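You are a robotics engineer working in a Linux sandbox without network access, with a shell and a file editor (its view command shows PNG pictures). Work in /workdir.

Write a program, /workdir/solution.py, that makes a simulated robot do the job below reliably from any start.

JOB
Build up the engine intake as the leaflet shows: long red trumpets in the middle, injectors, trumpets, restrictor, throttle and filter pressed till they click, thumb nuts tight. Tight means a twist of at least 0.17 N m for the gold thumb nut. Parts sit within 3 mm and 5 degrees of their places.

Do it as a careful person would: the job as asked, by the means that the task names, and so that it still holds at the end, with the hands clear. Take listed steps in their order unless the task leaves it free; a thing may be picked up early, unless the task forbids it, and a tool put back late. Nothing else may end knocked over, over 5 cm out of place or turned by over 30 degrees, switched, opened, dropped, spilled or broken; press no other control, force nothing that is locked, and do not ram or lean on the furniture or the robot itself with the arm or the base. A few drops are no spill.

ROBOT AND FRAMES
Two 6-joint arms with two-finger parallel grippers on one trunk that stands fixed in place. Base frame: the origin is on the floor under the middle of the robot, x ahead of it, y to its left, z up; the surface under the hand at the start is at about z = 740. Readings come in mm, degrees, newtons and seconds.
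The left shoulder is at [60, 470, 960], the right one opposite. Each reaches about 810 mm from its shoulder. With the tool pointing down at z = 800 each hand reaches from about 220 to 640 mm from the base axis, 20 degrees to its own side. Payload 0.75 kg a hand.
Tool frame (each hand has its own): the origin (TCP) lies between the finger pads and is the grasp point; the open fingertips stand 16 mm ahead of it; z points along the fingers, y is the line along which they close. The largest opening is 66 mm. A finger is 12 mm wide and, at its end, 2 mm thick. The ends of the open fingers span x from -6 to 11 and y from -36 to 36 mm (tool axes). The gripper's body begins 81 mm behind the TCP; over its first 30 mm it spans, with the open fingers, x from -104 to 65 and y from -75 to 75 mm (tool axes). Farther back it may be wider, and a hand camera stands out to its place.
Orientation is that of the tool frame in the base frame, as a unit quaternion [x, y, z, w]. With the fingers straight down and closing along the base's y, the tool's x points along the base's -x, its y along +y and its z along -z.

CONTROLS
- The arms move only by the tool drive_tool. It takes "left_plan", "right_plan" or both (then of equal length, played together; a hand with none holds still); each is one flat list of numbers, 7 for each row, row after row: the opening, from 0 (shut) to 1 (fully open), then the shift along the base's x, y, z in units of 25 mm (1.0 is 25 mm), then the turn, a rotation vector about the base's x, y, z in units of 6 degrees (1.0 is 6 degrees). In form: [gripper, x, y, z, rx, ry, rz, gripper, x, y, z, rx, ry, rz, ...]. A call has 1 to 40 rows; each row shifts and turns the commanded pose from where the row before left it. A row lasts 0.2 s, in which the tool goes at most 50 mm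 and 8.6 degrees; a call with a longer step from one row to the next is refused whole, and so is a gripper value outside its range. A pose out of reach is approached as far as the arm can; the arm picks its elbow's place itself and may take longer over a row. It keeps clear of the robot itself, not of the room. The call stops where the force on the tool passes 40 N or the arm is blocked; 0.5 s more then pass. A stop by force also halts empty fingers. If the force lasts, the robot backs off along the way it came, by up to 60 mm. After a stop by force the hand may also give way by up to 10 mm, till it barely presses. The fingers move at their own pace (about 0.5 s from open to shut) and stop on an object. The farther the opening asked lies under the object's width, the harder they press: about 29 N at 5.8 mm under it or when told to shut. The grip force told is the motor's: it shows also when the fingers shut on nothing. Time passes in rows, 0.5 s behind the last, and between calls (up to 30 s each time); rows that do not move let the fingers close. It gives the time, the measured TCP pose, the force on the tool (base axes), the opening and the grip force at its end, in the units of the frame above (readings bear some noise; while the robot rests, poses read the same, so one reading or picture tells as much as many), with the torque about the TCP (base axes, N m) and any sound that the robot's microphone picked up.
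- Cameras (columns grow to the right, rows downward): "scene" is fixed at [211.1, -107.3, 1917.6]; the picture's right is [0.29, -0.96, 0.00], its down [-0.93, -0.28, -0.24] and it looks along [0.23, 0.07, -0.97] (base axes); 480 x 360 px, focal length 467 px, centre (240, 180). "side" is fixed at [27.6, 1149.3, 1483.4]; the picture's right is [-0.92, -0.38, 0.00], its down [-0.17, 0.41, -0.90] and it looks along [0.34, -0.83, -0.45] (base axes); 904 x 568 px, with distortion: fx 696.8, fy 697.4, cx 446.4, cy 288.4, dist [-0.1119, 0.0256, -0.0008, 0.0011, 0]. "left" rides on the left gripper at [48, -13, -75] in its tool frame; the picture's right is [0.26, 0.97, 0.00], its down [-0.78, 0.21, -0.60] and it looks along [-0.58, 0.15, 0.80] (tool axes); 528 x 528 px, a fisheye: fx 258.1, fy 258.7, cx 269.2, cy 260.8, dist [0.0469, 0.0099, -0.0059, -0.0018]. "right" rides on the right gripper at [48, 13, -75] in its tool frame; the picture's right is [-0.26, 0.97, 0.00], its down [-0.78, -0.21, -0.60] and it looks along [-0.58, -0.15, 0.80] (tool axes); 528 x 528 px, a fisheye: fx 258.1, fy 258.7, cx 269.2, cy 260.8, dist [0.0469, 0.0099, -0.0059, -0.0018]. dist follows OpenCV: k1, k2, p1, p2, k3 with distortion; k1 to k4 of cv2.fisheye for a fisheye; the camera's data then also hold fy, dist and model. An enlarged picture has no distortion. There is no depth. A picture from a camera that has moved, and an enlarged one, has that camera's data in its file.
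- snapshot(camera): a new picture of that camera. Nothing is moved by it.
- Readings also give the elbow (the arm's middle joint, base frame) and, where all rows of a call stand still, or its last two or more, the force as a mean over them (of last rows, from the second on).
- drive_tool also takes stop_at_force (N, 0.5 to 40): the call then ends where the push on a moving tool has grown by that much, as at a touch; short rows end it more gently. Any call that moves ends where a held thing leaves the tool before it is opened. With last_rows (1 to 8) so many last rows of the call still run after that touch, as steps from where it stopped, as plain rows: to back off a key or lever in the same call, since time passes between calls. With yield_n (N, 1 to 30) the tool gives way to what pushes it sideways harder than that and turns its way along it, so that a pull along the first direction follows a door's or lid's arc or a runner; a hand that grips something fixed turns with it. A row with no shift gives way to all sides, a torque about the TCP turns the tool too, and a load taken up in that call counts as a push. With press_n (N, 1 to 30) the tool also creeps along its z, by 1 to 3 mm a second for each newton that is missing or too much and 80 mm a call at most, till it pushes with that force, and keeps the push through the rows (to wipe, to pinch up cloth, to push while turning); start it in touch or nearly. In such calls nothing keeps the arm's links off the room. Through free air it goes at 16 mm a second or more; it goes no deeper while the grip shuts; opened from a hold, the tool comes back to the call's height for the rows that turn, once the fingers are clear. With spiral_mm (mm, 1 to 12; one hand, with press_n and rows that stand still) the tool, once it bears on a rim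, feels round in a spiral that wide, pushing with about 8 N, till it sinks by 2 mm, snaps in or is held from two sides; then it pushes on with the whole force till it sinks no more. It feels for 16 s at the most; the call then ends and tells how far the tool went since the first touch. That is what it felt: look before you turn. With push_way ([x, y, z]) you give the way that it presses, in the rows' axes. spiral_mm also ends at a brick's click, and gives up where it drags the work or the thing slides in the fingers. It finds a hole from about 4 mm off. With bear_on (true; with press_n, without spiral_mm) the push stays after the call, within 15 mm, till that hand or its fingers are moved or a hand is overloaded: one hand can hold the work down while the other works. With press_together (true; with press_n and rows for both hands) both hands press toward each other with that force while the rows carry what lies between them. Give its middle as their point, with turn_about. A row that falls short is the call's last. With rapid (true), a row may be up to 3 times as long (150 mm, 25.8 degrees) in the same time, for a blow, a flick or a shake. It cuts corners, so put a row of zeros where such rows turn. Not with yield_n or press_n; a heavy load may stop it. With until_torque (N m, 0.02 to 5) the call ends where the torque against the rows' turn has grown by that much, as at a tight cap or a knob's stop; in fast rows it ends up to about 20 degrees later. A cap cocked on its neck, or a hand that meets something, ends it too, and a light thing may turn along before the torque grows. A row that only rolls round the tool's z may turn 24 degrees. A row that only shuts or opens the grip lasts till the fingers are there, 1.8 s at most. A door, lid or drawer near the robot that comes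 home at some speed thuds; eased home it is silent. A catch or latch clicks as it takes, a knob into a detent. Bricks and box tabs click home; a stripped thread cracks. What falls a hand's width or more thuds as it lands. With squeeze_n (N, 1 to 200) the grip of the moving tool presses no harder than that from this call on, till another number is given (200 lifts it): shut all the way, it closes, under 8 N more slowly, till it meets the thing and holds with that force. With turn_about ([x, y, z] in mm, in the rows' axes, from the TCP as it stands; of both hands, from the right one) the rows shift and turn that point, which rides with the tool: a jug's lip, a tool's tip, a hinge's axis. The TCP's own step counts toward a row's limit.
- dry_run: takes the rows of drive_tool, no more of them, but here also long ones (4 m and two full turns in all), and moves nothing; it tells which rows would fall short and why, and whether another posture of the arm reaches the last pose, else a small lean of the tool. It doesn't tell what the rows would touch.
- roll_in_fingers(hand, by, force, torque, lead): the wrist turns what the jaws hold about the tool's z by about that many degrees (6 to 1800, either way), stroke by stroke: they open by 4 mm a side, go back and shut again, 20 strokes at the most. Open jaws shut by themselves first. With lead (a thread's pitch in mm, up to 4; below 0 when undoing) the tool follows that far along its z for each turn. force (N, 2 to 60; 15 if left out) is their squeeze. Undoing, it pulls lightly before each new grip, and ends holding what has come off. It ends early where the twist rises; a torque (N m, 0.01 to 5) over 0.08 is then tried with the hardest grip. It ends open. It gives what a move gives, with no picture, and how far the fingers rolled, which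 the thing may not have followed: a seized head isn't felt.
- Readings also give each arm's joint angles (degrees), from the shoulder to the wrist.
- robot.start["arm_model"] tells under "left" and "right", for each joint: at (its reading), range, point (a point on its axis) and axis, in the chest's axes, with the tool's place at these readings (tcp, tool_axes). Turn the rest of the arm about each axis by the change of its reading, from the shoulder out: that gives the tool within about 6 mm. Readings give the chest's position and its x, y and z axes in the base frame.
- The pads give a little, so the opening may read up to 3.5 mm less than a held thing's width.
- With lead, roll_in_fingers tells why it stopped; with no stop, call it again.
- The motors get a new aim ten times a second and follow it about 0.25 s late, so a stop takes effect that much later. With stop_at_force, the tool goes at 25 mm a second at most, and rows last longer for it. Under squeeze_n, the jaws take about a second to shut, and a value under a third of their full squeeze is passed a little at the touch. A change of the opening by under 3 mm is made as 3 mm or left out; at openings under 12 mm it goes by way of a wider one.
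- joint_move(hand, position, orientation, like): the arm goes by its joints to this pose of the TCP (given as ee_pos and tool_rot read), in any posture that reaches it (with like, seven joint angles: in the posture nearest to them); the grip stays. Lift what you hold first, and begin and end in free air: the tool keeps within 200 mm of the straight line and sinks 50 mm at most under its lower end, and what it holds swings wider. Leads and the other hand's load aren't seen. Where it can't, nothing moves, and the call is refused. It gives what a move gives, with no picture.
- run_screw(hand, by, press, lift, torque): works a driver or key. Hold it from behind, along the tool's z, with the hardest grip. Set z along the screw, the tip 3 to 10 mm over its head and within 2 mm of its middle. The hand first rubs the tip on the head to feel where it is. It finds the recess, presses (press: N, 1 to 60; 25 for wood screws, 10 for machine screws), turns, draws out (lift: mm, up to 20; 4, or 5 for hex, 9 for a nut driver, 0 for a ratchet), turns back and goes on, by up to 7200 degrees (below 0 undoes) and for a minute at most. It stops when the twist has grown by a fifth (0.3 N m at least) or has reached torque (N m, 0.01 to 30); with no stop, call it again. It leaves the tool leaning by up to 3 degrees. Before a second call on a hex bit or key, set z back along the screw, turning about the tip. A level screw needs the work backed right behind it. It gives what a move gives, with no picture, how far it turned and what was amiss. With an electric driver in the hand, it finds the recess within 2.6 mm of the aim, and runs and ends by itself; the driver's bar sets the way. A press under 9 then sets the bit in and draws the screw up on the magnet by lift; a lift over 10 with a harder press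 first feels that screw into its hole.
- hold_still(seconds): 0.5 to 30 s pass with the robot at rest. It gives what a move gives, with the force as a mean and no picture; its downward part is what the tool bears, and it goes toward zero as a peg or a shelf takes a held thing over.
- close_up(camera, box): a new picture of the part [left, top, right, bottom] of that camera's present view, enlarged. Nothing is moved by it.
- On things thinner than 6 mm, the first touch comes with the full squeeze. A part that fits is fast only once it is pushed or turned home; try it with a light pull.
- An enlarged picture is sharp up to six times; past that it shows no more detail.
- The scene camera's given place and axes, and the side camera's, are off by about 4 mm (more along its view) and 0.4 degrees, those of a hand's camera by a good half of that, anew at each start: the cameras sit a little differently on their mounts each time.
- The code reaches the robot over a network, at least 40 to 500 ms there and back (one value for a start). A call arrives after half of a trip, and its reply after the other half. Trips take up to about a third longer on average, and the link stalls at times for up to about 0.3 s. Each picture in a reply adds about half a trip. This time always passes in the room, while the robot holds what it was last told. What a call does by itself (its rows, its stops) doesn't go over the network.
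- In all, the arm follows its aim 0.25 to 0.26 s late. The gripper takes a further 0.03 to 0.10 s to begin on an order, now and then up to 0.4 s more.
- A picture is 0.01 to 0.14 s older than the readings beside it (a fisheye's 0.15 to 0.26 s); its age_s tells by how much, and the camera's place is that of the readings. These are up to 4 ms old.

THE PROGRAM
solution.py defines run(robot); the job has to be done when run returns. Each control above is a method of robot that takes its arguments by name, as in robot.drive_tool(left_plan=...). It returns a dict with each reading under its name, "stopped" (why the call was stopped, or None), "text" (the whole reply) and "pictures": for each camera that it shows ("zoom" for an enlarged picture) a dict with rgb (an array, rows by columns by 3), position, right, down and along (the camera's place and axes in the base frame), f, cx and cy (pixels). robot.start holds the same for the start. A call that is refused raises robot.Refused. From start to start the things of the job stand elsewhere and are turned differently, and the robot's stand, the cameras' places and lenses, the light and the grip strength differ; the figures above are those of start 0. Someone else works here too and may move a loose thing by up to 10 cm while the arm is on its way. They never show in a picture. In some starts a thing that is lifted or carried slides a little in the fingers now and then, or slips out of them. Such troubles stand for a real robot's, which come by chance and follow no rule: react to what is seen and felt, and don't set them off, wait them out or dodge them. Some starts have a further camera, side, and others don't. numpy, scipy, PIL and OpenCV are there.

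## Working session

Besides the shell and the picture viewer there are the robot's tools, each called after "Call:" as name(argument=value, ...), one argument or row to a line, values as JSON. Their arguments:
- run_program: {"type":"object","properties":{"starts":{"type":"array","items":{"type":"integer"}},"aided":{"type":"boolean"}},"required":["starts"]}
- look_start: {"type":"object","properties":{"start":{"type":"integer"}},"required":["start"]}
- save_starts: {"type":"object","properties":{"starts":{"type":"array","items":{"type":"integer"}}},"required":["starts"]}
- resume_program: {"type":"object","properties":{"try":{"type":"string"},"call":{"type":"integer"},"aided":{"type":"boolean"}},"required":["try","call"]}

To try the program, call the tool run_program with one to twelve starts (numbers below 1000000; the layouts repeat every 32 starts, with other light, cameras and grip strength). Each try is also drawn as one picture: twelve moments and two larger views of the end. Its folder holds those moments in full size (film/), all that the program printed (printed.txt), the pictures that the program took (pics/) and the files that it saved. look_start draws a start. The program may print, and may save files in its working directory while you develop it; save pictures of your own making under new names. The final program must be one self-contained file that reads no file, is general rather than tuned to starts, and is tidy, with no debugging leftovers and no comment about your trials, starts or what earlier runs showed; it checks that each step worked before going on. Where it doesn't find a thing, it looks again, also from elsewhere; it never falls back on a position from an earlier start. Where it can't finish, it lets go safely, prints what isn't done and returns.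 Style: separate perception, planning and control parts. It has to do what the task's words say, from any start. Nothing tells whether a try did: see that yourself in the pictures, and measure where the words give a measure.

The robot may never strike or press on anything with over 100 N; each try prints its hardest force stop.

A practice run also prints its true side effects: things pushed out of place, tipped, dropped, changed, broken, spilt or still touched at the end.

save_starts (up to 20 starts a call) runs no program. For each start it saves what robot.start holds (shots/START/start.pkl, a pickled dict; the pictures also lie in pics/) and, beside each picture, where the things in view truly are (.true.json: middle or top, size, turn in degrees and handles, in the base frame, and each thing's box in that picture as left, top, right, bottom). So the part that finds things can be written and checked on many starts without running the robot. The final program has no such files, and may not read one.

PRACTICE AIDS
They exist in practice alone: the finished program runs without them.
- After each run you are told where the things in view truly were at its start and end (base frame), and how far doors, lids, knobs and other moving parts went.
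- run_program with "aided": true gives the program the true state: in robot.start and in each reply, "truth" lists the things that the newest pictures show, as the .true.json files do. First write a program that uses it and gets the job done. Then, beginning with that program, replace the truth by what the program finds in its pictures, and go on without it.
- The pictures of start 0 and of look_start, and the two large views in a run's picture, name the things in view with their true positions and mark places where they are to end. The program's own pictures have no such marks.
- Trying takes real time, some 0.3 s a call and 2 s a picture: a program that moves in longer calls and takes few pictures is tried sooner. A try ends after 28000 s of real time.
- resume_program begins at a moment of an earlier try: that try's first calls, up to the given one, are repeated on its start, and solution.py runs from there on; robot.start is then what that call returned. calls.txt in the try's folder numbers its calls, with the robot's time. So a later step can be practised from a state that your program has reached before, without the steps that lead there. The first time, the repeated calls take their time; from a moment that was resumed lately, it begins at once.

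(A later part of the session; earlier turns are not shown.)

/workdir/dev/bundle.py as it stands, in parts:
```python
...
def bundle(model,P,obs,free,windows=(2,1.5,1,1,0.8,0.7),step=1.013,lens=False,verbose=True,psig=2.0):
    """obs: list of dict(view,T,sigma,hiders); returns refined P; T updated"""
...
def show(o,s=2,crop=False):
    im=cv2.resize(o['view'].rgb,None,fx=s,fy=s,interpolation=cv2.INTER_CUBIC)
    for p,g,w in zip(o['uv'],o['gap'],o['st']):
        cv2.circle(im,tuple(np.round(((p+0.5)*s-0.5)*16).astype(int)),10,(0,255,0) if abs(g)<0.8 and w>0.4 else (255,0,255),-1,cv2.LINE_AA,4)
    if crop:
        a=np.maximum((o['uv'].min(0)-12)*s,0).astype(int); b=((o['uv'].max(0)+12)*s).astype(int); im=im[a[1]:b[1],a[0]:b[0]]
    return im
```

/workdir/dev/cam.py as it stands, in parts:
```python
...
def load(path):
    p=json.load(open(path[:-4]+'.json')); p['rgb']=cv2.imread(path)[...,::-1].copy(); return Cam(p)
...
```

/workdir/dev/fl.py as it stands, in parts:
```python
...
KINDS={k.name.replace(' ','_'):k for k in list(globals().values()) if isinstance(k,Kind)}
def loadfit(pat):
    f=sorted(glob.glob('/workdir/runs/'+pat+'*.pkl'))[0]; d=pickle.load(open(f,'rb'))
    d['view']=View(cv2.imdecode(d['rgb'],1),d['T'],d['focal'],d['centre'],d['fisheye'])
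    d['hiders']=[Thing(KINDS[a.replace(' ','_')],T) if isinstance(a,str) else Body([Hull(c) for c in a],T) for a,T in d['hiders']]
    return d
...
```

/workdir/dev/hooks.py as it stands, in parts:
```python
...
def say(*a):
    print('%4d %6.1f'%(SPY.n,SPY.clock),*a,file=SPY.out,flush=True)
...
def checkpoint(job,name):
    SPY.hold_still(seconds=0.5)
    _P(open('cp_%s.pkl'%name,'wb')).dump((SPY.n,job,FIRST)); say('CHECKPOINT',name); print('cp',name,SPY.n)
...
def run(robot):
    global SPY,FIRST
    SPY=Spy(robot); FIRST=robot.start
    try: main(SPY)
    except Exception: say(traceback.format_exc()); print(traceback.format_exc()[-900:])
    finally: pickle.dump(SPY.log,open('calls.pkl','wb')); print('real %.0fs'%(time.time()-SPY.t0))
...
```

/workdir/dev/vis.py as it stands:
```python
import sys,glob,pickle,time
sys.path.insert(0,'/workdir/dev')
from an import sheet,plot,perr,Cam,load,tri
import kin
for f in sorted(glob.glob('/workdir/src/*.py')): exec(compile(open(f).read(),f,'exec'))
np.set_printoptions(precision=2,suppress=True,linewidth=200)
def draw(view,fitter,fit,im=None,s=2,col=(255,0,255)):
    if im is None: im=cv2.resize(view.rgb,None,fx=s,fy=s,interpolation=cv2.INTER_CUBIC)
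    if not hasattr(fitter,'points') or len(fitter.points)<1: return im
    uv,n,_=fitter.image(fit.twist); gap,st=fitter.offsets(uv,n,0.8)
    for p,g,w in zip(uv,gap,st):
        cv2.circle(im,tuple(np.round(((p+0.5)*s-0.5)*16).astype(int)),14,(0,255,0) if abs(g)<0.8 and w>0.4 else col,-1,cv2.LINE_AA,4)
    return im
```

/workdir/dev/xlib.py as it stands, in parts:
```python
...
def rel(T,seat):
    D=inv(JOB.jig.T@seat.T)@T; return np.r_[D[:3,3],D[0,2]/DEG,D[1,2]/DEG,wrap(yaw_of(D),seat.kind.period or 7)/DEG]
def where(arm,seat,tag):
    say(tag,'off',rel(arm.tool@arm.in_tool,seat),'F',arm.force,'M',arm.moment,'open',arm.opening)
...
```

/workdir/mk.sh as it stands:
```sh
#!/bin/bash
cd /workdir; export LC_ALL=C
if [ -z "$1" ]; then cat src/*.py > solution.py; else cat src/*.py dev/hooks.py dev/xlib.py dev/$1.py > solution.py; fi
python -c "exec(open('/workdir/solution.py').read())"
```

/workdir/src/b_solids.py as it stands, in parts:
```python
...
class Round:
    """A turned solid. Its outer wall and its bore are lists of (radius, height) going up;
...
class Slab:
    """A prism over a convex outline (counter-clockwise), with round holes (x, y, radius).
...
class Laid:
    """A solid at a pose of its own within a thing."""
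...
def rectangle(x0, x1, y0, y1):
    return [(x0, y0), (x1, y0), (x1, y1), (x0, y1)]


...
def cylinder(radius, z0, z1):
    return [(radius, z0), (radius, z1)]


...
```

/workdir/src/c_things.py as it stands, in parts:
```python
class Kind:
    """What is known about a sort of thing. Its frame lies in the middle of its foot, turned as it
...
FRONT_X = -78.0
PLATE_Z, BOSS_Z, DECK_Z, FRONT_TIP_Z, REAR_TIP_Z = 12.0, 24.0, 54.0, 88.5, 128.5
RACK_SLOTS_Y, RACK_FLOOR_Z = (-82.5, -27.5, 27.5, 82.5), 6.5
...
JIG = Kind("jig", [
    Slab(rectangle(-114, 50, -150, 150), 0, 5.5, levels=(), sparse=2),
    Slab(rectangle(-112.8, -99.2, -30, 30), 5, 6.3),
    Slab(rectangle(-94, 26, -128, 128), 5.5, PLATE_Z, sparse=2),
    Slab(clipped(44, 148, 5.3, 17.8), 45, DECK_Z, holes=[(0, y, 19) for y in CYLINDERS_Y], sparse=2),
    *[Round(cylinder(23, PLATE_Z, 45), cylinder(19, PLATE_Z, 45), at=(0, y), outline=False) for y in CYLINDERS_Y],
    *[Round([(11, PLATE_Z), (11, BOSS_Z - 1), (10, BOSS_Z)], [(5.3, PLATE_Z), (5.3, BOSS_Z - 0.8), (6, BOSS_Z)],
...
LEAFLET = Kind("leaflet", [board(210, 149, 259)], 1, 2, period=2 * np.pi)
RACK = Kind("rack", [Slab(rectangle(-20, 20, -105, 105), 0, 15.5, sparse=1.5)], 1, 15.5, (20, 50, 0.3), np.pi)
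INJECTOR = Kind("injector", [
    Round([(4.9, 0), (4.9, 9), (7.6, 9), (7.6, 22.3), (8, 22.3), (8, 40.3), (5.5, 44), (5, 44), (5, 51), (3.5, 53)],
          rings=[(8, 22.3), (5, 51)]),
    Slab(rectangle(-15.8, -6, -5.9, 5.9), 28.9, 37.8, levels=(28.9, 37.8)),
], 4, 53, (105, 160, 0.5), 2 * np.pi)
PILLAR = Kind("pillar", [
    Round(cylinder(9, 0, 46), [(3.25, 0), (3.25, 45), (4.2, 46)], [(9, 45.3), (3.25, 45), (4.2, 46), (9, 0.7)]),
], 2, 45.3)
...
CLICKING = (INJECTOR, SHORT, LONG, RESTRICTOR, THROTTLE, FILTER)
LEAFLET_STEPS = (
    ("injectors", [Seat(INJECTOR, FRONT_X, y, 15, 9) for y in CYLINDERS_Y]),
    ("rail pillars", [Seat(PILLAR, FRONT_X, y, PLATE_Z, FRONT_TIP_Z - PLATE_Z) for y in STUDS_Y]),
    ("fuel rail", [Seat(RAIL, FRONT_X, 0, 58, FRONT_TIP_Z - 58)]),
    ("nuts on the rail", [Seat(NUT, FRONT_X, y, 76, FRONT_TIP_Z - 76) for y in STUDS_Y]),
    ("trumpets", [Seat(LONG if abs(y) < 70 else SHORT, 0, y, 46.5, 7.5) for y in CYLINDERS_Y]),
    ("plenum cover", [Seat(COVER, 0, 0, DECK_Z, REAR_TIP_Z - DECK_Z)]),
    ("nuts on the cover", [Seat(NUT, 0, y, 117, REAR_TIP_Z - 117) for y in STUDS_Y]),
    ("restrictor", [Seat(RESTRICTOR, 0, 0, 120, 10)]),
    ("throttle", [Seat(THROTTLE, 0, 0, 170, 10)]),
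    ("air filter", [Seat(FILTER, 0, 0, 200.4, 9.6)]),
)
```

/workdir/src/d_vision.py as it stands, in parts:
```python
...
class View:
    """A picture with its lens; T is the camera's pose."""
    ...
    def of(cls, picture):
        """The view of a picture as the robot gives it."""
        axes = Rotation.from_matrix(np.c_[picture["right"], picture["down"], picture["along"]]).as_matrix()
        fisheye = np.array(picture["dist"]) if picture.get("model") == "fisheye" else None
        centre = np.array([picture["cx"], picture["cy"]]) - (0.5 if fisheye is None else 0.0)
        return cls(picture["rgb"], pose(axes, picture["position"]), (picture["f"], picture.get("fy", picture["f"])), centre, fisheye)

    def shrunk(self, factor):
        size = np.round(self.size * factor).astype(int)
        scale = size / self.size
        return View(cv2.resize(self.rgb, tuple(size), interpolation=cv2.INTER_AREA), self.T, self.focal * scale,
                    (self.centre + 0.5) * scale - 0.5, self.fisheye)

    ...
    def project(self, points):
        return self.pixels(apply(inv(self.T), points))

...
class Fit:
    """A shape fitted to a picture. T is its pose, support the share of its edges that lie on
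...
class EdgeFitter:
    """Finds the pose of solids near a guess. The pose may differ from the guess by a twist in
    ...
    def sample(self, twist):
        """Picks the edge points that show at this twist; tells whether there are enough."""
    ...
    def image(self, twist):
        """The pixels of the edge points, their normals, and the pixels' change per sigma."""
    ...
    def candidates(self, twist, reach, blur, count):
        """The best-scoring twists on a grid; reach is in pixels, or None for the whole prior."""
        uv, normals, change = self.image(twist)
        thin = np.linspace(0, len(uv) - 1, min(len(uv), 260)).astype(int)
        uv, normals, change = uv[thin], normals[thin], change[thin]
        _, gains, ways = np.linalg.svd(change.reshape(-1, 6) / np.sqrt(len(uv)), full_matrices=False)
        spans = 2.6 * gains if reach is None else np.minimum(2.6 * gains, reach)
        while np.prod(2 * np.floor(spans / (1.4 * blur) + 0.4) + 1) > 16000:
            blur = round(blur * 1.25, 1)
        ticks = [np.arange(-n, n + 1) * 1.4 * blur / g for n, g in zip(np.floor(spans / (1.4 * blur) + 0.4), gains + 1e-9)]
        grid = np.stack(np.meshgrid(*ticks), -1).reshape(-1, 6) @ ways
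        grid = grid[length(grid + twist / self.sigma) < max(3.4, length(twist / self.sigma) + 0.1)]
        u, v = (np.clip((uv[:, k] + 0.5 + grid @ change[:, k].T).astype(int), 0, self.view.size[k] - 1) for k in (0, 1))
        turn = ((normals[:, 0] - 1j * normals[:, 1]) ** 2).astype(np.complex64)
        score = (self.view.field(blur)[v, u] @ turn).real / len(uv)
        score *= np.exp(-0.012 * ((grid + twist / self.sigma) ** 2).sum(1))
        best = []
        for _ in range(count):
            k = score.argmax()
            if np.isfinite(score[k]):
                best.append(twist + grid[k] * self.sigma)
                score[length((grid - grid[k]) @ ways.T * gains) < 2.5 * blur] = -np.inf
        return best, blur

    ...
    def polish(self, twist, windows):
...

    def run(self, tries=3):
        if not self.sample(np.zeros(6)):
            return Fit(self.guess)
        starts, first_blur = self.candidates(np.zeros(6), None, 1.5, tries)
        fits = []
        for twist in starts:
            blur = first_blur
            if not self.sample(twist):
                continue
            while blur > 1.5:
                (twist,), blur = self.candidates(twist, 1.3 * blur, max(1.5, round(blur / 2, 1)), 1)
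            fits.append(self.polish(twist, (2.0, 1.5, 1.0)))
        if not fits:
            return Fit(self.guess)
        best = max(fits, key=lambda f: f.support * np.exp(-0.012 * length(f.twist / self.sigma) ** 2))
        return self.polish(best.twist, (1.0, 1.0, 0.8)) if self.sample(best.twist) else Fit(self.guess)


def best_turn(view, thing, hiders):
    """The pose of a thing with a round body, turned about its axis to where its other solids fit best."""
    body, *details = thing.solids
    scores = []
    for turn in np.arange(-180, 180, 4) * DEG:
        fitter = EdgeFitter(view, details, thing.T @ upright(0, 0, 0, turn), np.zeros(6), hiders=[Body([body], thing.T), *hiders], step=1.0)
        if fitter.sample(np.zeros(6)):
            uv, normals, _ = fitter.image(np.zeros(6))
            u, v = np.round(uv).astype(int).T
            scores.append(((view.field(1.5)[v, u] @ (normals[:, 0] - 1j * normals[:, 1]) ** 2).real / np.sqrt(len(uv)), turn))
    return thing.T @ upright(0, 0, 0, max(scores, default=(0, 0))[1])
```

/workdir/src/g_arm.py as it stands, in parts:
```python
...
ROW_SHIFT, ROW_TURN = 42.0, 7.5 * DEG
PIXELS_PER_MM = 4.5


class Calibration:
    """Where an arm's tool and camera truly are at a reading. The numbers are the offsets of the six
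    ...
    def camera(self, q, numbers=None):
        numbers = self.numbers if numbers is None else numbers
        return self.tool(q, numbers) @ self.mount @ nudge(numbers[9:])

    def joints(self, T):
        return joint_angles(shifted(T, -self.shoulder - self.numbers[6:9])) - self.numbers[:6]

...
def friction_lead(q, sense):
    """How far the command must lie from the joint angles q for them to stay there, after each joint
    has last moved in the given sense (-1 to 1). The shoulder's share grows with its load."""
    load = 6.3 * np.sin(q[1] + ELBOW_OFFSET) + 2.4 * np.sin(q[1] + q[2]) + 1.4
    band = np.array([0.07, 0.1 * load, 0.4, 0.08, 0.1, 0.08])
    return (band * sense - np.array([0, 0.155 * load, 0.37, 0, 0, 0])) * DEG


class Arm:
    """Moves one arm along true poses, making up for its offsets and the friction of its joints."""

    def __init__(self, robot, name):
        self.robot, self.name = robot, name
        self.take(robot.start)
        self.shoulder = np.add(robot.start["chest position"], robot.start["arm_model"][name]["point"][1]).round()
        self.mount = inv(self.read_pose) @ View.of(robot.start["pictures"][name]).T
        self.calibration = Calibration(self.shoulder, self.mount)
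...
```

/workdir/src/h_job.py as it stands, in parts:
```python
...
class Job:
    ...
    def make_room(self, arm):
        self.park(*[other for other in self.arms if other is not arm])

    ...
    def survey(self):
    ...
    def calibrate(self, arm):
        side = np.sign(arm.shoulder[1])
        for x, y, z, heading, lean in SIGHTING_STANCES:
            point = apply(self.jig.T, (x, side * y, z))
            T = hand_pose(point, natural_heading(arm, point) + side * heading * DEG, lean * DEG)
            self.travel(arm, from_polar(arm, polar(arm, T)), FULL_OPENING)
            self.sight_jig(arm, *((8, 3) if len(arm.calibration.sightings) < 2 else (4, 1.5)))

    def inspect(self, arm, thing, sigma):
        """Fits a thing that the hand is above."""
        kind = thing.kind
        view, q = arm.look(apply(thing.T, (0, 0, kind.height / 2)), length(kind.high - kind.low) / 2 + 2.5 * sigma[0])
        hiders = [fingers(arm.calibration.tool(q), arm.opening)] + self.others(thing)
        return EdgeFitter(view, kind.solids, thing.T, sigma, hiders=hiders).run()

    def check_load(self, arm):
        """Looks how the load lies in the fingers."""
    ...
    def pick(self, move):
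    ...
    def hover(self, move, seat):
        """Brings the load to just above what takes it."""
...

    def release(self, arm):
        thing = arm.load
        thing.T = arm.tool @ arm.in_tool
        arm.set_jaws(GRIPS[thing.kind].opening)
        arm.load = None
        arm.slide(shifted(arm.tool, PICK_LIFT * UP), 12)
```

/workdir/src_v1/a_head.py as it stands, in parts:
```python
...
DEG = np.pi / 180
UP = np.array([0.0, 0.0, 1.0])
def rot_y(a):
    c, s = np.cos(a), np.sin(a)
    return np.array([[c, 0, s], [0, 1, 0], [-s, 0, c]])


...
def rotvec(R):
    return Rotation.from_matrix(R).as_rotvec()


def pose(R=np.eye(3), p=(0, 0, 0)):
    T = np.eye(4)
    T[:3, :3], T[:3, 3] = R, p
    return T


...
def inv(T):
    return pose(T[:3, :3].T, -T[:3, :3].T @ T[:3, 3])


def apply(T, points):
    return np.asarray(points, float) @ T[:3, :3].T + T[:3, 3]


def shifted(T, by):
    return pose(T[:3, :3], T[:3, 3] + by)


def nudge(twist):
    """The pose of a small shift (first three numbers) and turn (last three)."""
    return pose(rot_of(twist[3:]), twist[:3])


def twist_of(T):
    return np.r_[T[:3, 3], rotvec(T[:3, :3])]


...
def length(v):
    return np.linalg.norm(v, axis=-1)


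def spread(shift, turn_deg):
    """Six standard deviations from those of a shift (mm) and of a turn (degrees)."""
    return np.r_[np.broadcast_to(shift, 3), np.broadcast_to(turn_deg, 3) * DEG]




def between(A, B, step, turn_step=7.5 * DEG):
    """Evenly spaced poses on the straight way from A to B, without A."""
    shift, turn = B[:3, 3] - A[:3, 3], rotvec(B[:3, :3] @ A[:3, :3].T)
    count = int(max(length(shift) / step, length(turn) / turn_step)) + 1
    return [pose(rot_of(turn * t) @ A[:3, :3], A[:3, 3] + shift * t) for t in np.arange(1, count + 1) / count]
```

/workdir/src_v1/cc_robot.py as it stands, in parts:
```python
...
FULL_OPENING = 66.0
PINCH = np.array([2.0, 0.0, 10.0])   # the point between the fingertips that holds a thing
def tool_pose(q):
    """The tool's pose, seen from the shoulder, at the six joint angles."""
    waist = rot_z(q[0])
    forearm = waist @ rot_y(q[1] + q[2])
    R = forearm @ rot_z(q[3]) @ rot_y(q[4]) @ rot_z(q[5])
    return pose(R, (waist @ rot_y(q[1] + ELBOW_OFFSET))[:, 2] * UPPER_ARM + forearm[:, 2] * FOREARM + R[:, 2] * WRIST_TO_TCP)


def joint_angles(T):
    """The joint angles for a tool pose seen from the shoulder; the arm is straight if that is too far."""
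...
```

View /workdir/tmp/a.png

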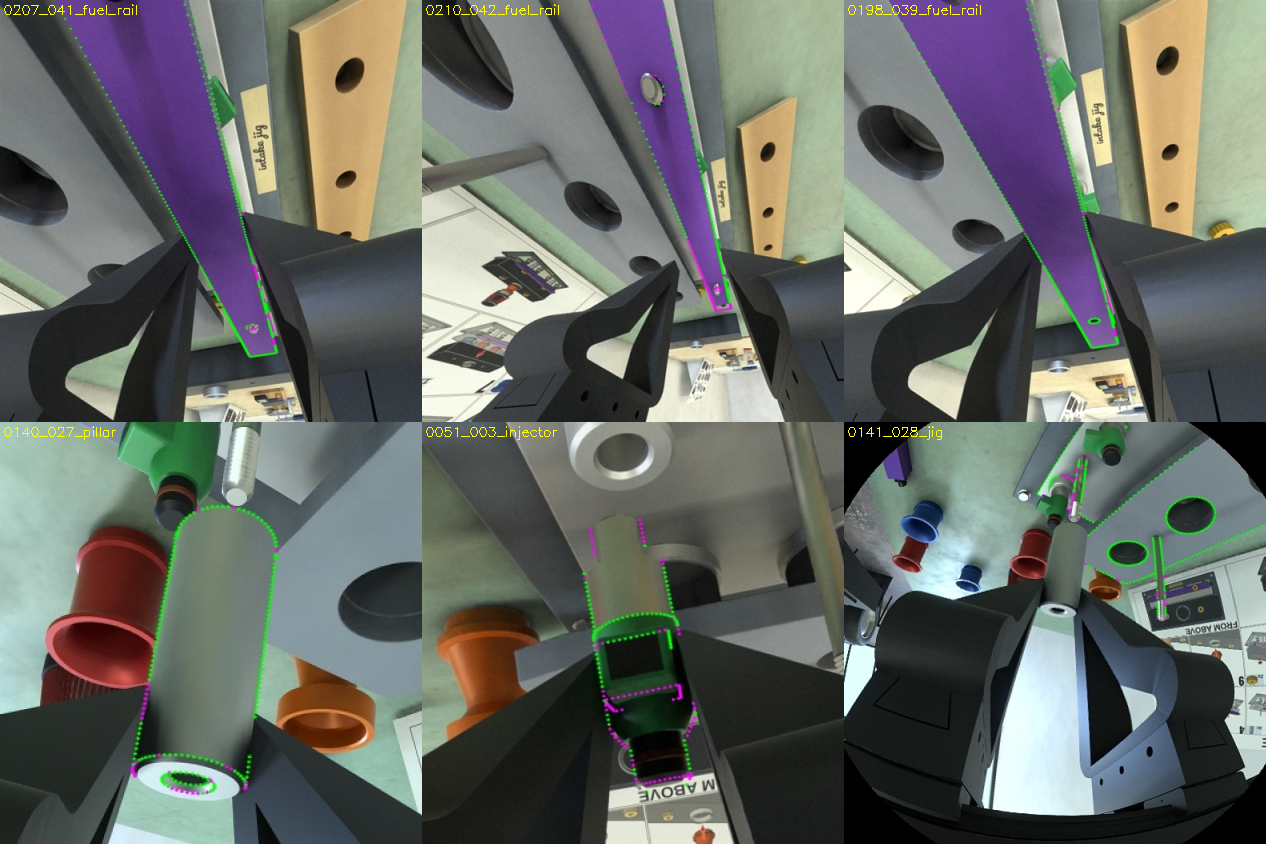

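```bash
cd /workdir/dev && cat > t13.py <<'EOF'
from fl import *
from bundle import *
def inj(p): return [Round([(p['rn']-.7,p['z0']),(p['rn'],p['z0']+.9),(p['rn'],p['zs']),(p['r0'],p['zs']),(p['r0'],22.3),(8,22.3),(8,p['z2']),(p['r2'],p['z4']),(p['r1'],p['z4']),(p['r1'],p['z3']),(p['r3'],p['z3']+1.5)],rings=[(8,22.3),(p['r1'],p['z3']),(p['r0'],p['zs']+.5),(p['rn'],p['z0']+.9),(p['r3'],p['z3']+1.5)]),Slab(rectangle(p['x'],-6,-p['y'],p['y']),p['c0'],p['c1'],levels=(p['c0'],p['c1']))]
P=dict(rn=4.5,z0=0,zs=9,r0=7.6,z2=40.3,r2=5.8,z4=44,r1=5,z3=50.6,r3=3.5,x=-15.8,y=5.9,c0=28.9,c1=37.8); obs=[]
for f in sorted(glob.glob('/workdir/runs/013_start0/fits/*injector.pkl'))[:-1]+sorted(glob.glob('/workdir/runs/011_start0/fits/*injector.pkl'))[:2]:
    d=loadfit(f[14:-4]); obs.append(dict(view=d['view'],T=d['fit'],sigma=spread(2,2),hiders=d['hiders'],step=0.613))
P=bundle(inj,P,obs,list(P),windows=(3,3,2,2,1.5,1.5,1,1),verbose=False)
ims=[cv2.resize((255*(show(o,2,True)/255.)**.6).astype(np.uint8),(200,400),interpolation=cv2.INTER_AREA) for o in [obs[i] for i in (0,1,2,4,7,17)]]
cv2.imwrite('/workdir/tmp/a.png',np.hstack(ims)[...,::-1])
EOF
python t13.py; ls; cat t4.py | head -40
```

```text
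rn=4.80(0.06), z0=-0.61(0.13), zs=9.91(0.06), r0=7.68(0.03), z2=39.51(0.15), r2=5.56(0.98), z4=43.86(1.74), r1=4.90(0.03), z3=50.70(0.08), r3=3.40(0.05), x=-15.04(0.11), y=5.79(0.03), c0=28.49(0.08), c1=37.20(0.08)
an.py
bundle.py
cam.py
e1.py
e2.py
e3.py
e4.py
e5.py
exp_base.py
fl.py
hooks.py
k1.py
k2.py
kin.py
mos.py
p1.py
prof.py
s1.py
sh.py
t1.py
t10.py
t11.py
t12.py
t13.py
t2.py
t3.py
t4.py
t5.py
t6.py
t7.py
t8.py
t9.py
vis.py
x1.py
x2.py
x3.py
x4.py
xlib.py
from vis import *
from scipy.optimize import least_squares
cal=pickle.load(open('/workdir/tmp/cal0.pkl','rb')); Ts=pickle.load(open('/workdir/tmp/cal0b.pkl','rb'))
cal=[c for c in cal if c[1]=='cal']
def mount(side):
    s=1 if side=='left' else -1
    R=np.c_[[0.26*s,0.97,0],[-0.78,0.21*s,-0.6],[-0.58,0.15*s,0.8]]
    return pose(Rotation.from_matrix(R).as_matrix(),[48,-13*s,-75])
def gravity(side,q):
    P,A,t=kin.frames(side,q); s,e,w=P[0],P[2],P[3]; ax=(t-w)/199.7
    ms=[(0.8,s+(e-s)*.6,1),(0.7,e+(w-e)*.5,2),(0.9,w+ax*85,5)]
    return np.array([sum(m*9.81*np.cross(c-P[j],[0,0,-1.])@A[j]/1000 for m,c,last in ms if j<=last) for j in range(6)])
for side in ('left','right'):
    D=[(kin.readq(c[2],side),T,View(c[3]).T,kin.readT(c[2],side)) for c,T in zip(cal,Ts) if c[0]==side and c[5]>0.4]
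    for name,use in [('off+mount+base',[]),('+sag',['sag']),('+sag+gain',['sag','gain']),('+sag+len',['sag','len']),('all',['sag','gain','len','base'])]:
      for src in (0,1):
        def res(x,full=False):
            r=[]
            for q,T,Tc,Tt in D:
                if src==1: q=kin.ik(side,Tt)
                qq=q+x[:6]*DEG
                if 'sag' in use: qq=qq+x[18:24]*DEG*gravity(side,q)
                if 'gain' in use: qq=qq+x[24:30]*DEG*(q-[0,.6,1.2,0,1,0])
                kin.UP,kin.FORE=(305.94+x[30],300+x[31]) if 'len' in use else (305.94,300)
                F=kin.fk(side,qq); kin.UP,kin.FORE=305.94,300
                Bm=pose(rot_of(x[15:18]*DEG*('base' in use)),x[12:15]+kin.SH[side])@pose(p=-kin.SH[side])
                M=mount(side)@nudge(x[6:12]*spread(1,1))
                r.append(perr(T@inv(M),Bm@F))
            r=np.array(r)
            if full: return r
            return np.r_[(r/[.5,.5,.5,.15,.15,.15]).ravel(),x/np.r_[[3]*6,[2]*3,[.4]*3,[5]*3,[.5]*3,[1]*6,[2]*6,3,3]]
        s=least_squares(res,np.zeros(32),loss='soft_l1'); r=res(s.x,True)
        print(side,name,src,'rms',r.std(0))
        if src==0: print('   off',s.x[:6],'mount',s.x[6:12],'base',s.x[12:18],'sag',s.x[18:24],'gain',s.x[24:])
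```

View /workdir/tmp/a.png

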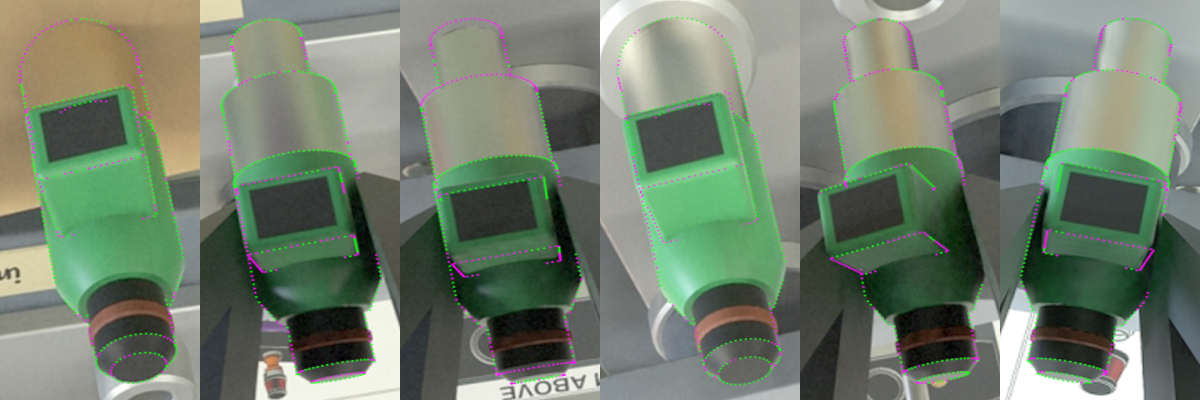

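```bash
cd /workdir/dev && cat > t13.py <<'EOF'
from fl import *
from bundle import *
def inj(p): return [Round([(p['rn']-.7,0),(p['rn'],.9),(p['rn'],p['zs']),(p['r0'],p['zs']),(p['r0'],p['z1']),(8,p['z1']),(8,p['z2']),(5.6,44.5),(p['r1'],44.5),(p['r1'],p['z3']),(p['r3'],p['z3']+1.5)],rings=[(8,p['z1']),(p['r1'],p['z3']),(p['r0'],p['zs']),(p['rn'],.9),(p['r3'],p['z3']+1.5)]),Slab(rectangle(p['x'],-6,-p['y'],p['y']),p['c0'],38,levels=(p['c0'],)),
  Laid(Slab(rectangle(p['s0'],p['s1'],-p['sy'],p['sy']),0,-p['x']),pose(rot_y(-np.pi/2)))]
P=dict(rn=4.7,zs=10.6,r0=7.6,z1=22.9,z2=40.1,r1=4.9,z3=51.3,r3=3.5,x=-15.3,y=5.8,c0=29,s0=30.3,s1=36.5,sy=4.5); obs=[]
for f in sorted(glob.glob('/workdir/runs/013_start0/fits/*injector.pkl'))[:-1]+sorted(glob.glob('/workdir/runs/011_start0/fits/*injector.pkl'))[:2]:
    d=loadfit(f[14:-4]); obs.append(dict(view=d['view'],T=d['fit']@pose(p=(0,0,-.6)),sigma=spread(2,2),hiders=d['hiders'],step=0.613))
P=bundle(inj,P,obs,list(P),windows=(3,3,2,2,1.5,1.5,1,1),verbose=False)
for o in obs[::2]:
    f=EdgeFitter(o['view'],inj(P),o['T']@nudge(np.random.randn(6)*spread(1,1)),spread(2,2),hiders=o['hiders']).run(); print('%.2f'%f.support,twist_of(inv(o['T'])@f.T)/spread(1,1))
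ims=[cv2.resize((255*(show(o,2,True)/255.)**.6).astype(np.uint8),(200,400),interpolation=cv2.INTER_AREA) for o in [obs[i] for i in (0,1,2,4,7,17)]]
cv2.imwrite('/workdir/tmp/a.png',np.hstack(ims)[...,::-1])
EOF
python t13.py
```

```text
rn=4.86(0.05), zs=11.20(0.08), r0=7.70(0.02), z1=23.07(0.09), z2=40.03(0.18), r1=4.88(0.02), z3=51.33(0.10), r3=3.37(0.04), x=-15.36(0.11), y=5.99(0.03), c0=29.51(0.14), s0=30.33(0.14), s1=36.67(0.14), sy=4.32(0.02)
0.68 [ 0.54 -0.01  0.25 -0.03 -0.96  0.02]
0.58 [ 2.02 -0.11  0.03 -0.06 -3.23 -0.2 ]
0.73 [-0.04 -0.01  0.03 -0.03 -0.    0.02]
0.61 [-0.07  0.06 -0.    0.09  0.11 -0.02]
0.61 [-0.02 -0.    0.01 -0.02 -0.    0.05]
0.67 [ 0.11  0.01  0.    0.01 -0.13 -0.03]
0.58 [-0.2  -0.12  0.01 -0.23  0.19  0.04]
0.71 [-0.07  0.02  0.07  0.06 -0.07  5.49]
0.70 [-0.04 -0.06  0.02 -0.13  0.    0.11]
0.61 [-0.02  0.    0.   -0.02  0.03  0.1 ]
0.65 [-0.   -0.09  2.75 -0.23 -0.   -0.25]
```

View /workdir/tmp/a.png

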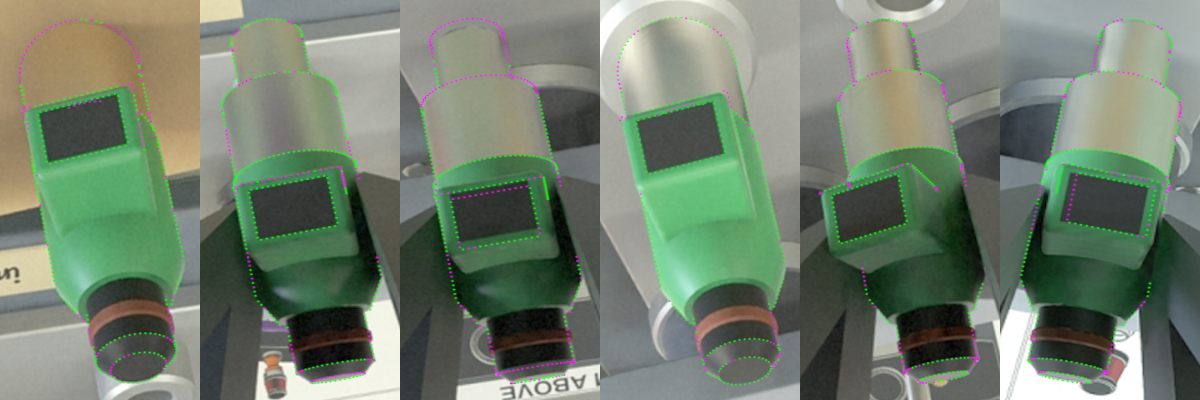

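```bash
cd /workdir && python - <<'EOF'
p='/workdir/src/c_things.py'; s=open(p).read()
a=s.index('INJECTOR = Kind'); b=s.index('PILLAR = Kind')
s=s[:a]+'''INJECTOR = Kind("injector", [
    Round([(4.2, 0), (4.9, 0.9), (4.9, 11), (7.7, 11), (7.7, 23), (8, 23), (8, 40), (5.6, 44.5), (4.9, 44.5), (4.9, 51.3), (3.4, 52.8)],
          rings=[(4.9, 0.9), (7.7, 11), (8, 23), (4.9, 51.3), (3.4, 52.8)]),
    Slab(rectangle(-15.4, -6, -6, 6), 29.4, 38, levels=(29.4,)),
    Laid(Slab(rectangle(30.3, 36.7, -4.3, 4.3), 0, 15.4), pose(rot_y(-np.pi / 2))),
], 4, 52.8, (105, 160, 0.5), 2 * np.pi)
'''+s[b:]
s=s.replace("12.0, 24.0, 54.0, 88.5, 128.5","13.9, 25.9, 55.9, 90.3, 130.3")
s=s.replace("Slab(rectangle(-114, 50, -150, 150), 0, 5.5,","Slab(rectangle(-114, 50, -150, 150), 0, 7.4,").replace("-30, 30), 5, 6.3)","-30, 30), 7, 8.2)").replace("-128, 128), 5.5, PLATE_Z","-128, 128), 7.4, PLATE_Z")
s=s.replace("17.8), 45, DECK_Z","17.8), 47, DECK_Z").replace("cylinder(23, PLATE_Z, 45), cylinder(19, PLATE_Z, 45)","cylinder(23, PLATE_Z, 47), cylinder(19, PLATE_Z, 47)")
s=s.replace("-105, 105), 0, 15.5, sparse=1.5)], 1, 15.5","-105, 105), 0, 17, sparse=1.5)], 1, 17")
s=s.replace("y, 15, 9)","y, 15.5, 10.5)").replace("0, 58, FRONT_TIP_Z - 58)","0, 60, FRONT_TIP_Z - 60)").replace("y, 76, FRONT_TIP_Z - 76)","y, 78, FRONT_TIP_Z - 78)").replace("y, 46.5, 7.5)","y, 48.4, 7.5)")
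s=s.replace("y, 117, REAR_TIP_Z - 117)","y, 119, REAR_TIP_Z - 119)").replace("0, 0, 120, 10)","0, 0, 122, 10)").replace("0, 0, 170, 10)","0, 0, 172, 10)").replace("0, 0, 200.4, 9.6)","0, 0, 202.4, 9.6)")
open(p,'w').write(s)
EOF
cd dev && cat > b1.py <<'EOF'
from fl import *
import os
np.random.seed(1)
def cases():
    F=sorted(glob.glob('/workdir/runs/013_start0/fits/*.pkl'))+sorted(glob.glob('/workdir/runs/011_start0/fits/*.pkl'))[20::2]
    return [f for f in F if 'jig' not in f and not any(k in f for k in ('0129_','0184_','0076_','0139_'))]
def mk(d,guess):
    v=d['view']; s=v.focal[0]/length(v.T[:3,3]-d['fit'][:3,3]); v=d.setdefault('small',v.shrunk(min(1,4.5/s)))
    return EdgeFitter(v,KINDS[d['name']].solids,guess,d['sigma'],pivot=d['pivot'],hiders=d['hiders'])
if sys.argv[1]=='ref':
    R={}
    for f in cases():
        d=loadfit(f[14:-4]); best=None
        for k in range(10):
            g=(best.T if best and k%2 else d['fit']); F=mk(d,d['pivot']@nudge(np.random.randn(6)*d['sigma']*(.5 if k else 0))@inv(d['pivot'])@g); r=F.run(4)
            if best is None or r.support>best.support: best=r
        R[f]=(best.T,best.support)
    pickle.dump(R,open('/workdir/tmp/ref.pkl','wb'))
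else:
    R=pickle.load(open('/workdir/tmp/ref.pkl','rb')); S={}; t=time.time()
    for f,(T,s) in R.items():
        d=loadfit(f[14:-4]); K=KINDS[d['name']]
        for k in range(3):
            r=mk(d,d['pivot']@nudge(np.random.randn(6)*d['sigma']*.7)@inv(d['pivot'])@T).run(); e=max(length(apply(r.T,p)-apply(T,p)) for p in [(0,0,0),(0,0,K.height)]+([K.high*(1,0,1)*2] if K is INJECTOR else []))
            S.setdefault(d['name'],[]).append((e,r.support-s))
    for k,v in S.items(): v=np.array(v); print(k,len(v),'med %.2f'%np.median(v[:,0]),'bad',(v[:,0]>1).sum(),'worse',((v[:,0]>1)&(v[:,1]<-.03)).sum(),end=' | ')
    print('%.2fs each'%((time.time()-t)/3/len(R)))
EOF
python b1.py ref; python b1.py test
```

```text
injector 57 med 0.21 bad 3 worse 1 | pillar 27 med 0.08 bad 1 worse 1 | fuel_rail 21 med 0.08 bad 3 worse 1 | thumb_nut 3 med 0.04 bad 0 worse 0 | plenum_cover 3 med 0.33 bad 0 worse 0 | short_trumpet 3 med 0.09 bad 0 worse 0 | long_trumpet 6 med 0.05 bad 0 worse 0 | restrictor 3 med 0.08 bad 0 worse 0 | throttle 6 med 0.11 bad 0 worse 0 | air_filter 3 med 0.03 bad 0 worse 0 | 0.18s each
```

```bash
cd /workdir && python - <<'EOF'
p='/workdir/src/d_vision.py'; s=open(p).read()
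s=s.replace('''        _, gains, ways = np.linalg.svd(change.reshape(-1, 6) / np.sqrt(len(uv)), full_matrices=False)
''','''        across = np.einsum("nk,nkj->nj", normals, change)
        ways = np.linalg.svd(across, full_matrices=False)[2]
        gains = ((across @ ways.T) ** 4).mean(0) ** 0.25
''')
a=s.index('    def run(self, tries=3):'); b=s.index('def best_turn')
s=s[:a]+'''    def run(self, tries=4):
        if not self.sample(np.zeros(6)):
            return Fit(self.guess)
        merit = lambda fit: fit.support * np.exp(-0.012 * length(fit.twist / self.sigma) ** 2)
        starts, first_blur = self.candidates(np.zeros(6), None, 1.5, tries)
        fits = []
        for twist in starts:
            blur = first_blur
            if not self.sample(twist):
                continue
            while blur > 1.5:
                (twist,), blur = self.candidates(twist, 1.3 * blur, max(1.5, round(blur / 2, 1)), 1)
            fits.append(self.polish(twist, (2.0, 1.5, 1.0)))
        if not fits or not self.sample(max(fits, key=merit).twist):
            return Fit(self.guess)
        best = self.polish(max(fits, key=merit).twist, (1.0,))
        if tries > 1:
            _, ways = np.linalg.eigh(best.info * np.outer(self.sigma, self.sigma))
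            across = np.einsum("nk,nkj->nj", *self.image(best.twist)[1:])
            for way in ways.T:
                size = 4.0 / (np.abs(across @ way).max() + 1e-9)
                for step in (-size, size) if size < 2.5 else ():
                    best = max(best, self.polish(best.twist + step * way * self.sigma, (2.0, 1.5, 1.0)), key=merit)
        return self.polish(best.twist, (1.0, 0.8)) if self.sample(best.twist) else Fit(self.guess)


'''+s[b:]
open(p,'w').write(s)
EOF
cd dev; python b1.py test; python b1.py ref; python b1.py test
```

```text
injector 57 med 0.20 bad 2 worse 1 | pillar 27 med 0.09 bad 0 worse 0 | fuel_rail 21 med 0.08 bad 4 worse 0 | thumb_nut 3 med 0.04 bad 0 worse 0 | plenum_cover 3 med 0.33 bad 0 worse 0 | short_trumpet 3 med 0.09 bad 0 worse 0 | long_trumpet 6 med 0.05 bad 0 worse 0 | restrictor 3 med 0.08 bad 0 worse 0 | throttle 6 med 0.11 bad 0 worse 0 | air_filter 3 med 0.03 bad 0 worse 0 | 0.25s each
injector 57 med 0.19 bad 2 worse 2 | pillar 27 med 0.09 bad 0 worse 0 | fuel_rail 21 med 0.17 bad 5 worse 1 | thumb_nut 3 med 0.04 bad 0 worse 0 | plenum_cover 3 med 0.33 bad 0 worse 0 | short_trumpet 3 med 0.09 bad 0 worse 0 | long_trumpet 6 med 0.05 bad 0 worse 0 | restrictor 3 med 0.08 bad 0 worse 0 | throttle 6 med 0.12 bad 0 worse 0 | air_filter 3 med 0.03 bad 0 worse 0 | 0.27s each
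```

```bash
cd /workdir && python - <<'EOF'
p='/workdir/src/g_arm.py'; s=open(p).read()
a=s.index('class Arm:')
s=s[:a]+'''def jacobian(q):
    """How the pinch moves and the tool turns with each joint."""
    T = tool_pose(q)
    moved = [tool_pose(q + 1e-6 * e) for e in np.eye(6)]
    return np.array([np.r_[apply(M, PINCH) - apply(T, PINCH), rotvec(M[:3, :3] @ T[:3, :3].T)] for M in moved]).T * 1e6


class Arm:
    """Moves one arm along true poses, making up for its offsets and for the friction and the give of
    its joints. In free air the command is known from where the arm has got to; while the hand touches
    something it is kept in `command`."""

    def __init__(self, robot, name):
        self.robot, self.name = robot, name
        self.take(robot.start)
        self.shoulder = np.add(robot.start["chest position"], robot.start["arm_model"][name]["point"][1]).round()
        self.mount = inv(self.read_pose) @ View.of(robot.start["pictures"][name]).T
        self.calibration = Calibration(self.shoulder, self.mount)
        self.sense, self.command = np.zeros(6), None
        self.aim_opening = FULL_OPENING
        self.load, self.in_tool = None, None
        self.sounds = []

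    def take(self, reply):
        read = lambda key: np.array(reply[f"{self.name}_{key}"], float)
        self.read_pose = pose(Rotation.from_quat(read("tool_rot")).as_matrix(), read("ee_pos"))
        self.force, self.moment, self.opening = read("force"), read("moment"), float(read("opening"))
        self.reply = reply

    @property
    def q(self):
        return joint_angles(shifted(self.read_pose, -self.shoulder))

    @property
    def tool(self):
        return self.calibration.tool(self.q)

    def play(self, rows, **options):
        """Drives the rows; tells whether they all ran."""
        for first in range(0, len(rows), 40):
            plan = [float(number) for row in rows[first:first + 40] for number in row]
            self.take(self.robot.drive_tool(**{f"{self.name}_plan": plan}, **options))
            self.sounds.append(str(self.reply.get("heard")))
            if self.reply["stopped"]:
                self.command = self.q if "now the measured one" in self.reply["stopped"] else None
                return False
        return True

    def still(self, count=1):
        return [[self.aim_opening / FULL_OPENING, 0, 0, 0, 0, 0, 0]] * count

    def send(self, commands, touching=False, rest=1, **options):
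        """Takes the command through these joint angles, one to a row."""
        self.command = self.q + friction_lead(self.q, self.before) if self.command is None else self.command
        poses, rows = [tool_pose(q) for q in [self.command, *commands]], []
        for A, B in zip(poses, poses[1:]):
            shift, turn = B[:3, 3] - A[:3, 3], rotvec(B[:3, :3] @ A[:3, :3].T)
            parts = int(max(length(shift) / 49.5, length(turn) / (8.5 * DEG))) + 1
            rows += [[self.aim_opening / FULL_OPENING, *shift / (25 * parts), *turn / (6 * DEG * parts)]] * parts
        self.command = commands[-1] if touching else None
        return self.play(rows + self.still(rest), **options)

    def go(self, joints, **options):
        """Takes the arm through these joint angles."""
        commands, self.before = [], self.sense
        for last, q in zip([self.q, *joints], joints):
            self.sense = np.clip(self.sense + (q - last) / (0.03 * DEG), -1, 1)
            commands.append(q + friction_lead(q, self.sense))
        return self.send(commands, **options)

    def follow(self, poses, opening=None, **options):
        """Goes through poses, one to a row."""
        self.aim_opening = self.aim_opening if opening is None else opening
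        return self.go([self.calibration.joints(T) for T in poses], **options)

    def slide(self, goal, step=ROW_SHIFT, **options):
        """Goes straight to a pose."""
        return self.follow(between(self.tool, goal, step), **options)

    def push(self, force=(0, 0, 0), torque=(0, 0, 0), rows=3):
        """Bears on what the hand touches with a force (N) and a torque (N mm); with neither, it relaxes."""
        q, self.before = self.q, self.sense
        give = jacobian(q).T @ np.r_[force, torque] / STIFFNESS
        self.sense = np.clip(give / (0.5 * DEG), -1, 1)
        start = q + friction_lead(q, self.before) if self.command is None else self.command
        goal = q + friction_lead(q, self.sense) + give
        return self.send([start + (goal - start) * k / rows for k in range(1, rows + 1)], touching=True, rest=2)

    def settle(self, goal, across=0.7, along=1.5, tries=6):
        """Corrects the pose until the pinch is within `across` of its goal sideways and within `along`
        in height. Joints whose error matters little are left alone, as they would have to cross
        their friction first."""
        stuck = np.zeros(6)
        for _ in range(tries):
            miss = apply(goal, PINCH) - apply(self.tool, PINCH)
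            if length(miss[:2]) < across and abs(miss[2]) < along:
                return True
            q = self.q
            step = self.correction(goal, across, along)
            self.go([q + step + stuck * np.sign(step)])
            idle = (np.abs(self.q - q) < 0.3 * np.abs(step)) & (np.abs(step) > 0.04 * DEG)
            stuck = idle * np.array([0.03, 0.15, 0.1, 0.1, 0.1, 0.1]) * DEG
        return False

    def correction(self, goal, across, along):
        """The cheapest change of the joints toward a pose; it is dear to reverse the big ones."""
        tool = self.tool
        scale = np.r_[across, across, along, np.full(3, 1.0 * DEG)] / 2
        gap = np.r_[apply(goal, PINCH) - apply(tool, PINCH), rotvec(goal[:3, :3] @ tool[:3, :3].T)] / scale
        J = jacobian(self.q + self.calibration.numbers[:6]) / scale[:, None]
        options = []
        for held in itertools.product((0, 1), (0, 1)):
            free = np.array([1, 1 - held[0], 1 - held[1], 1, 1, 1])
            step = np.linalg.solve((J * free).T @ (J * free) + np.eye(6) / (3 * DEG) ** 2, (J * free).T @ gap)
            reversed_ = (step * self.sense < 0) @ np.array([0, 5.0, 2.5, 0, 0, 0])
            options.append((((J @ step - gap) ** 2).sum() + reversed_ + 0.3 * free.sum(), step))
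        return min(options, key=lambda option: option[0])[1]

    def set_jaws(self, opening, **options):
        self.aim_opening = opening
        self.play(self.still(), **options)

    def heard(self, sound):
        return any(sound in heard for heard in self.sounds)

    def look(self, around=None, radius=np.inf):
        """A picture from the hand, enlarged to a ball about a point if that is small, and the reading it belongs to."""
        whole = View.of(self.robot.start["pictures"][self.name])
        whole.T = self.calibration.camera(self.q)
        distance = 1.0 if around is None else length(around - whole.T[:3, 3])
        half = max(whole.focal[0] * radius / distance, 44)
        if half > 170:
            view = View.of(self.robot.snapshot(camera=self.name)["pictures"][self.name])
        else:
            middle = np.clip(whole.project(around), half, whole.size - half)
            box = [float(v) for v in np.r_[middle - half, middle + half]]
            view = View.of(self.robot.close_up(camera=self.name, box=box)["pictures"]["zoom"])
            view = view.shrunk(min(1.0, PIXELS_PER_MM * distance / view.focal[0]))
        q = joint_angles(shifted(view.T @ inv(self.mount), -self.shoulder))
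        view.T = self.calibration.camera(q)
        return view, q
'''
s=s.replace("PIXELS_PER_MM = 4.5\n","PIXELS_PER_MM = 4.5\nSTIFFNESS = np.array([68, 265, 240, 58, 100, 18]) * 1000.0   # N mm per radian\n")
open(p,'w').write(s)
p='/workdir/src/h_job.py'; s=open(p).read()
s=s.replace('''    def release(self, arm):
        thing = arm.load
''','''    def gap(self, arm, seat):
        """How far the load is above its seat."""
        return (arm.tool @ arm.in_tool)[2, 3] - (self.jig.T @ seat.T)[2, 3]

    def lower(self, arm, seat):
        """Lets the load down as far as it goes easily, giving way sideways."""
        R = arm.tool[:3, :3]
        while True:
            gap = self.gap(arm, seat)
            point = apply(arm.tool, PINCH) - min(gap + 4, 22) * UP
            arm.slide(pose(R, point - R @ PINCH), 5, touching=True)
            if not 2.5 < self.gap(arm, seat) < gap - 4:
                return

    def release(self, arm):
        thing = arm.load
        arm.push()
''')
open(p,'w').write(s)
EOF
cat > dev/x3.py <<'EOF'
def main(robot):
    global JOB
    job=JOB=Job(robot); job.survey()
    for arm in job.arms: job.make_room(arm); job.calibrate(arm)
    checkpoint(job,'cal')
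    for name,seats in LEAFLET_STEPS[:3]:
        for seat in seats:
            m=plan(job,seat); arm=m.arm
            job.pick(m); job.hover(m,seat); where(arm,seat,'hover'); arm.sounds=[]
            job.lower(arm,seat); where(arm,seat,'low')
            for F in (8,14,20,26) if seat.kind in CLICKING else (6,):
                arm.push((0,0,-F)); where(arm,seat,'push %d'%F)
                if arm.heard('snap'): break
            arm.push(); where(arm,seat,'relaxed')
            job.check_load(arm); where(arm,seat,'seen')
            T=arm.tool; job.release(arm); say('lift err',arm.tool[:3,3]-T[:3,3]-40*UP)
            m.thing.T=job.jig.T@seat.T
            f=job.inspect(arm,m.thing,spread((1,1,2),(1,1,2 if seat.kind.period else 0))); say('SEATED',rel(f.T,seat))
            m.thing.seat=seat
        checkpoint(job,name.replace(' ','_'))
EOF
./mk.sh x3
```

```text
(no output)
```

Call:
run_program(
  starts=[0],
)

```text
start 0: the program ran to its end; ended at 413 s after 235 calls; force stops 0; side effects: none; picture: runs/015_start0/film.png
truly, at the start (base frame, mm): rail pillar middle [574.0, 230.0, 763.0], turned -113.0 degrees; rail pillar middle [697.0, 183.0, 763.0], turned -118.0 degrees; fuel rail middle [296.0, -78.0, 749.0], turned -83.0 degrees; plenum cover middle [596.0, 344.0, 778.0], turned 1.0 degrees; fuel injector middle [383.0, 102.0, 773.0], turned -83.0 degrees; fuel injector middle [390.0, 48.0, 773.0], turned -83.0 degrees; fuel injector middle [396.0, -7.0, 773.0], turned -83.0 degrees; fuel injector middle [403.0, -61.0, 773.0], turned -83.0 degrees; gold thumb nut middle [328.0, 114.0, 746.0], turned -94.0 degrees; gold thumb nut middle [306.0, 165.0, 746.0], turned -103.0 degrees; short intake trumpet middle [344.0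, -258.0, 758.0], turned -93.0 degrees; long intake trumpet middle [317.0, -342.0, 765.0], turned -124.0 degrees; long intake trumpet middle [492.0, -240.0, 765.0], turned -101.0 degrees; short intake trumpet middle [420.0, -395.0, 758.0], turned -108.0 degrees; gold thumb nut middle [524.0, 135.0, 746.0], turned -76.0 degrees; gold thumb nut middle [624.0, 174.0, 746.0], turned -63.0 degrees
truly, at the end (base frame, mm): rail pillar middle [477.0, -105.0, 777.0], turned 173.0 degrees; rail pillar middle [478.0, 35.0, 777.0], turned -170.0 degrees; fuel rail middle [477.0, -36.0, 809.0], turned -90.0 degrees; plenum cover middle [596.0, 344.0, 778.0], turned 1.0 degrees; fuel injector middle [473.0, 70.0, 782.0], turned -90.0 degrees; fuel injector middle [473.0, 0.0, 782.0], turned -90.0 degrees; fuel injector middle [473.0, -140.0, 782.0], turned -91.0 degrees; fuel injector middle [473.0, -70.0, 782.0], turned -90.0 degrees; gold thumb nut middle [328.0, 114.0, 746.0], turned -94.0 degrees; gold thumb nut middle [306.0, 165.0, 746.0], turned -103.0 degrees; short intake trumpet middle [344.0, -258.0, 758.0], turned -93.0 degrees; long intake trumpet middle [317.0, -342.0, 765.0], turned -124.0 degrees; long intake trumpet middle [492.0, -240.0, 765.0], turned -101.0 degrees; short intake trumpet middle [420.0, -395.0, 758.0], turned -108.0 degrees; gold thumb nut middle [524.0, 135.0, 746.0], turned -76.0 degrees; gold thumb nut middle [624.0, 174.0, 746.0], turned -63.0 degrees
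cp cal 41
cp injectors 140
cp rail_pillars 206
cp fuel_rail 235
real 261s
```

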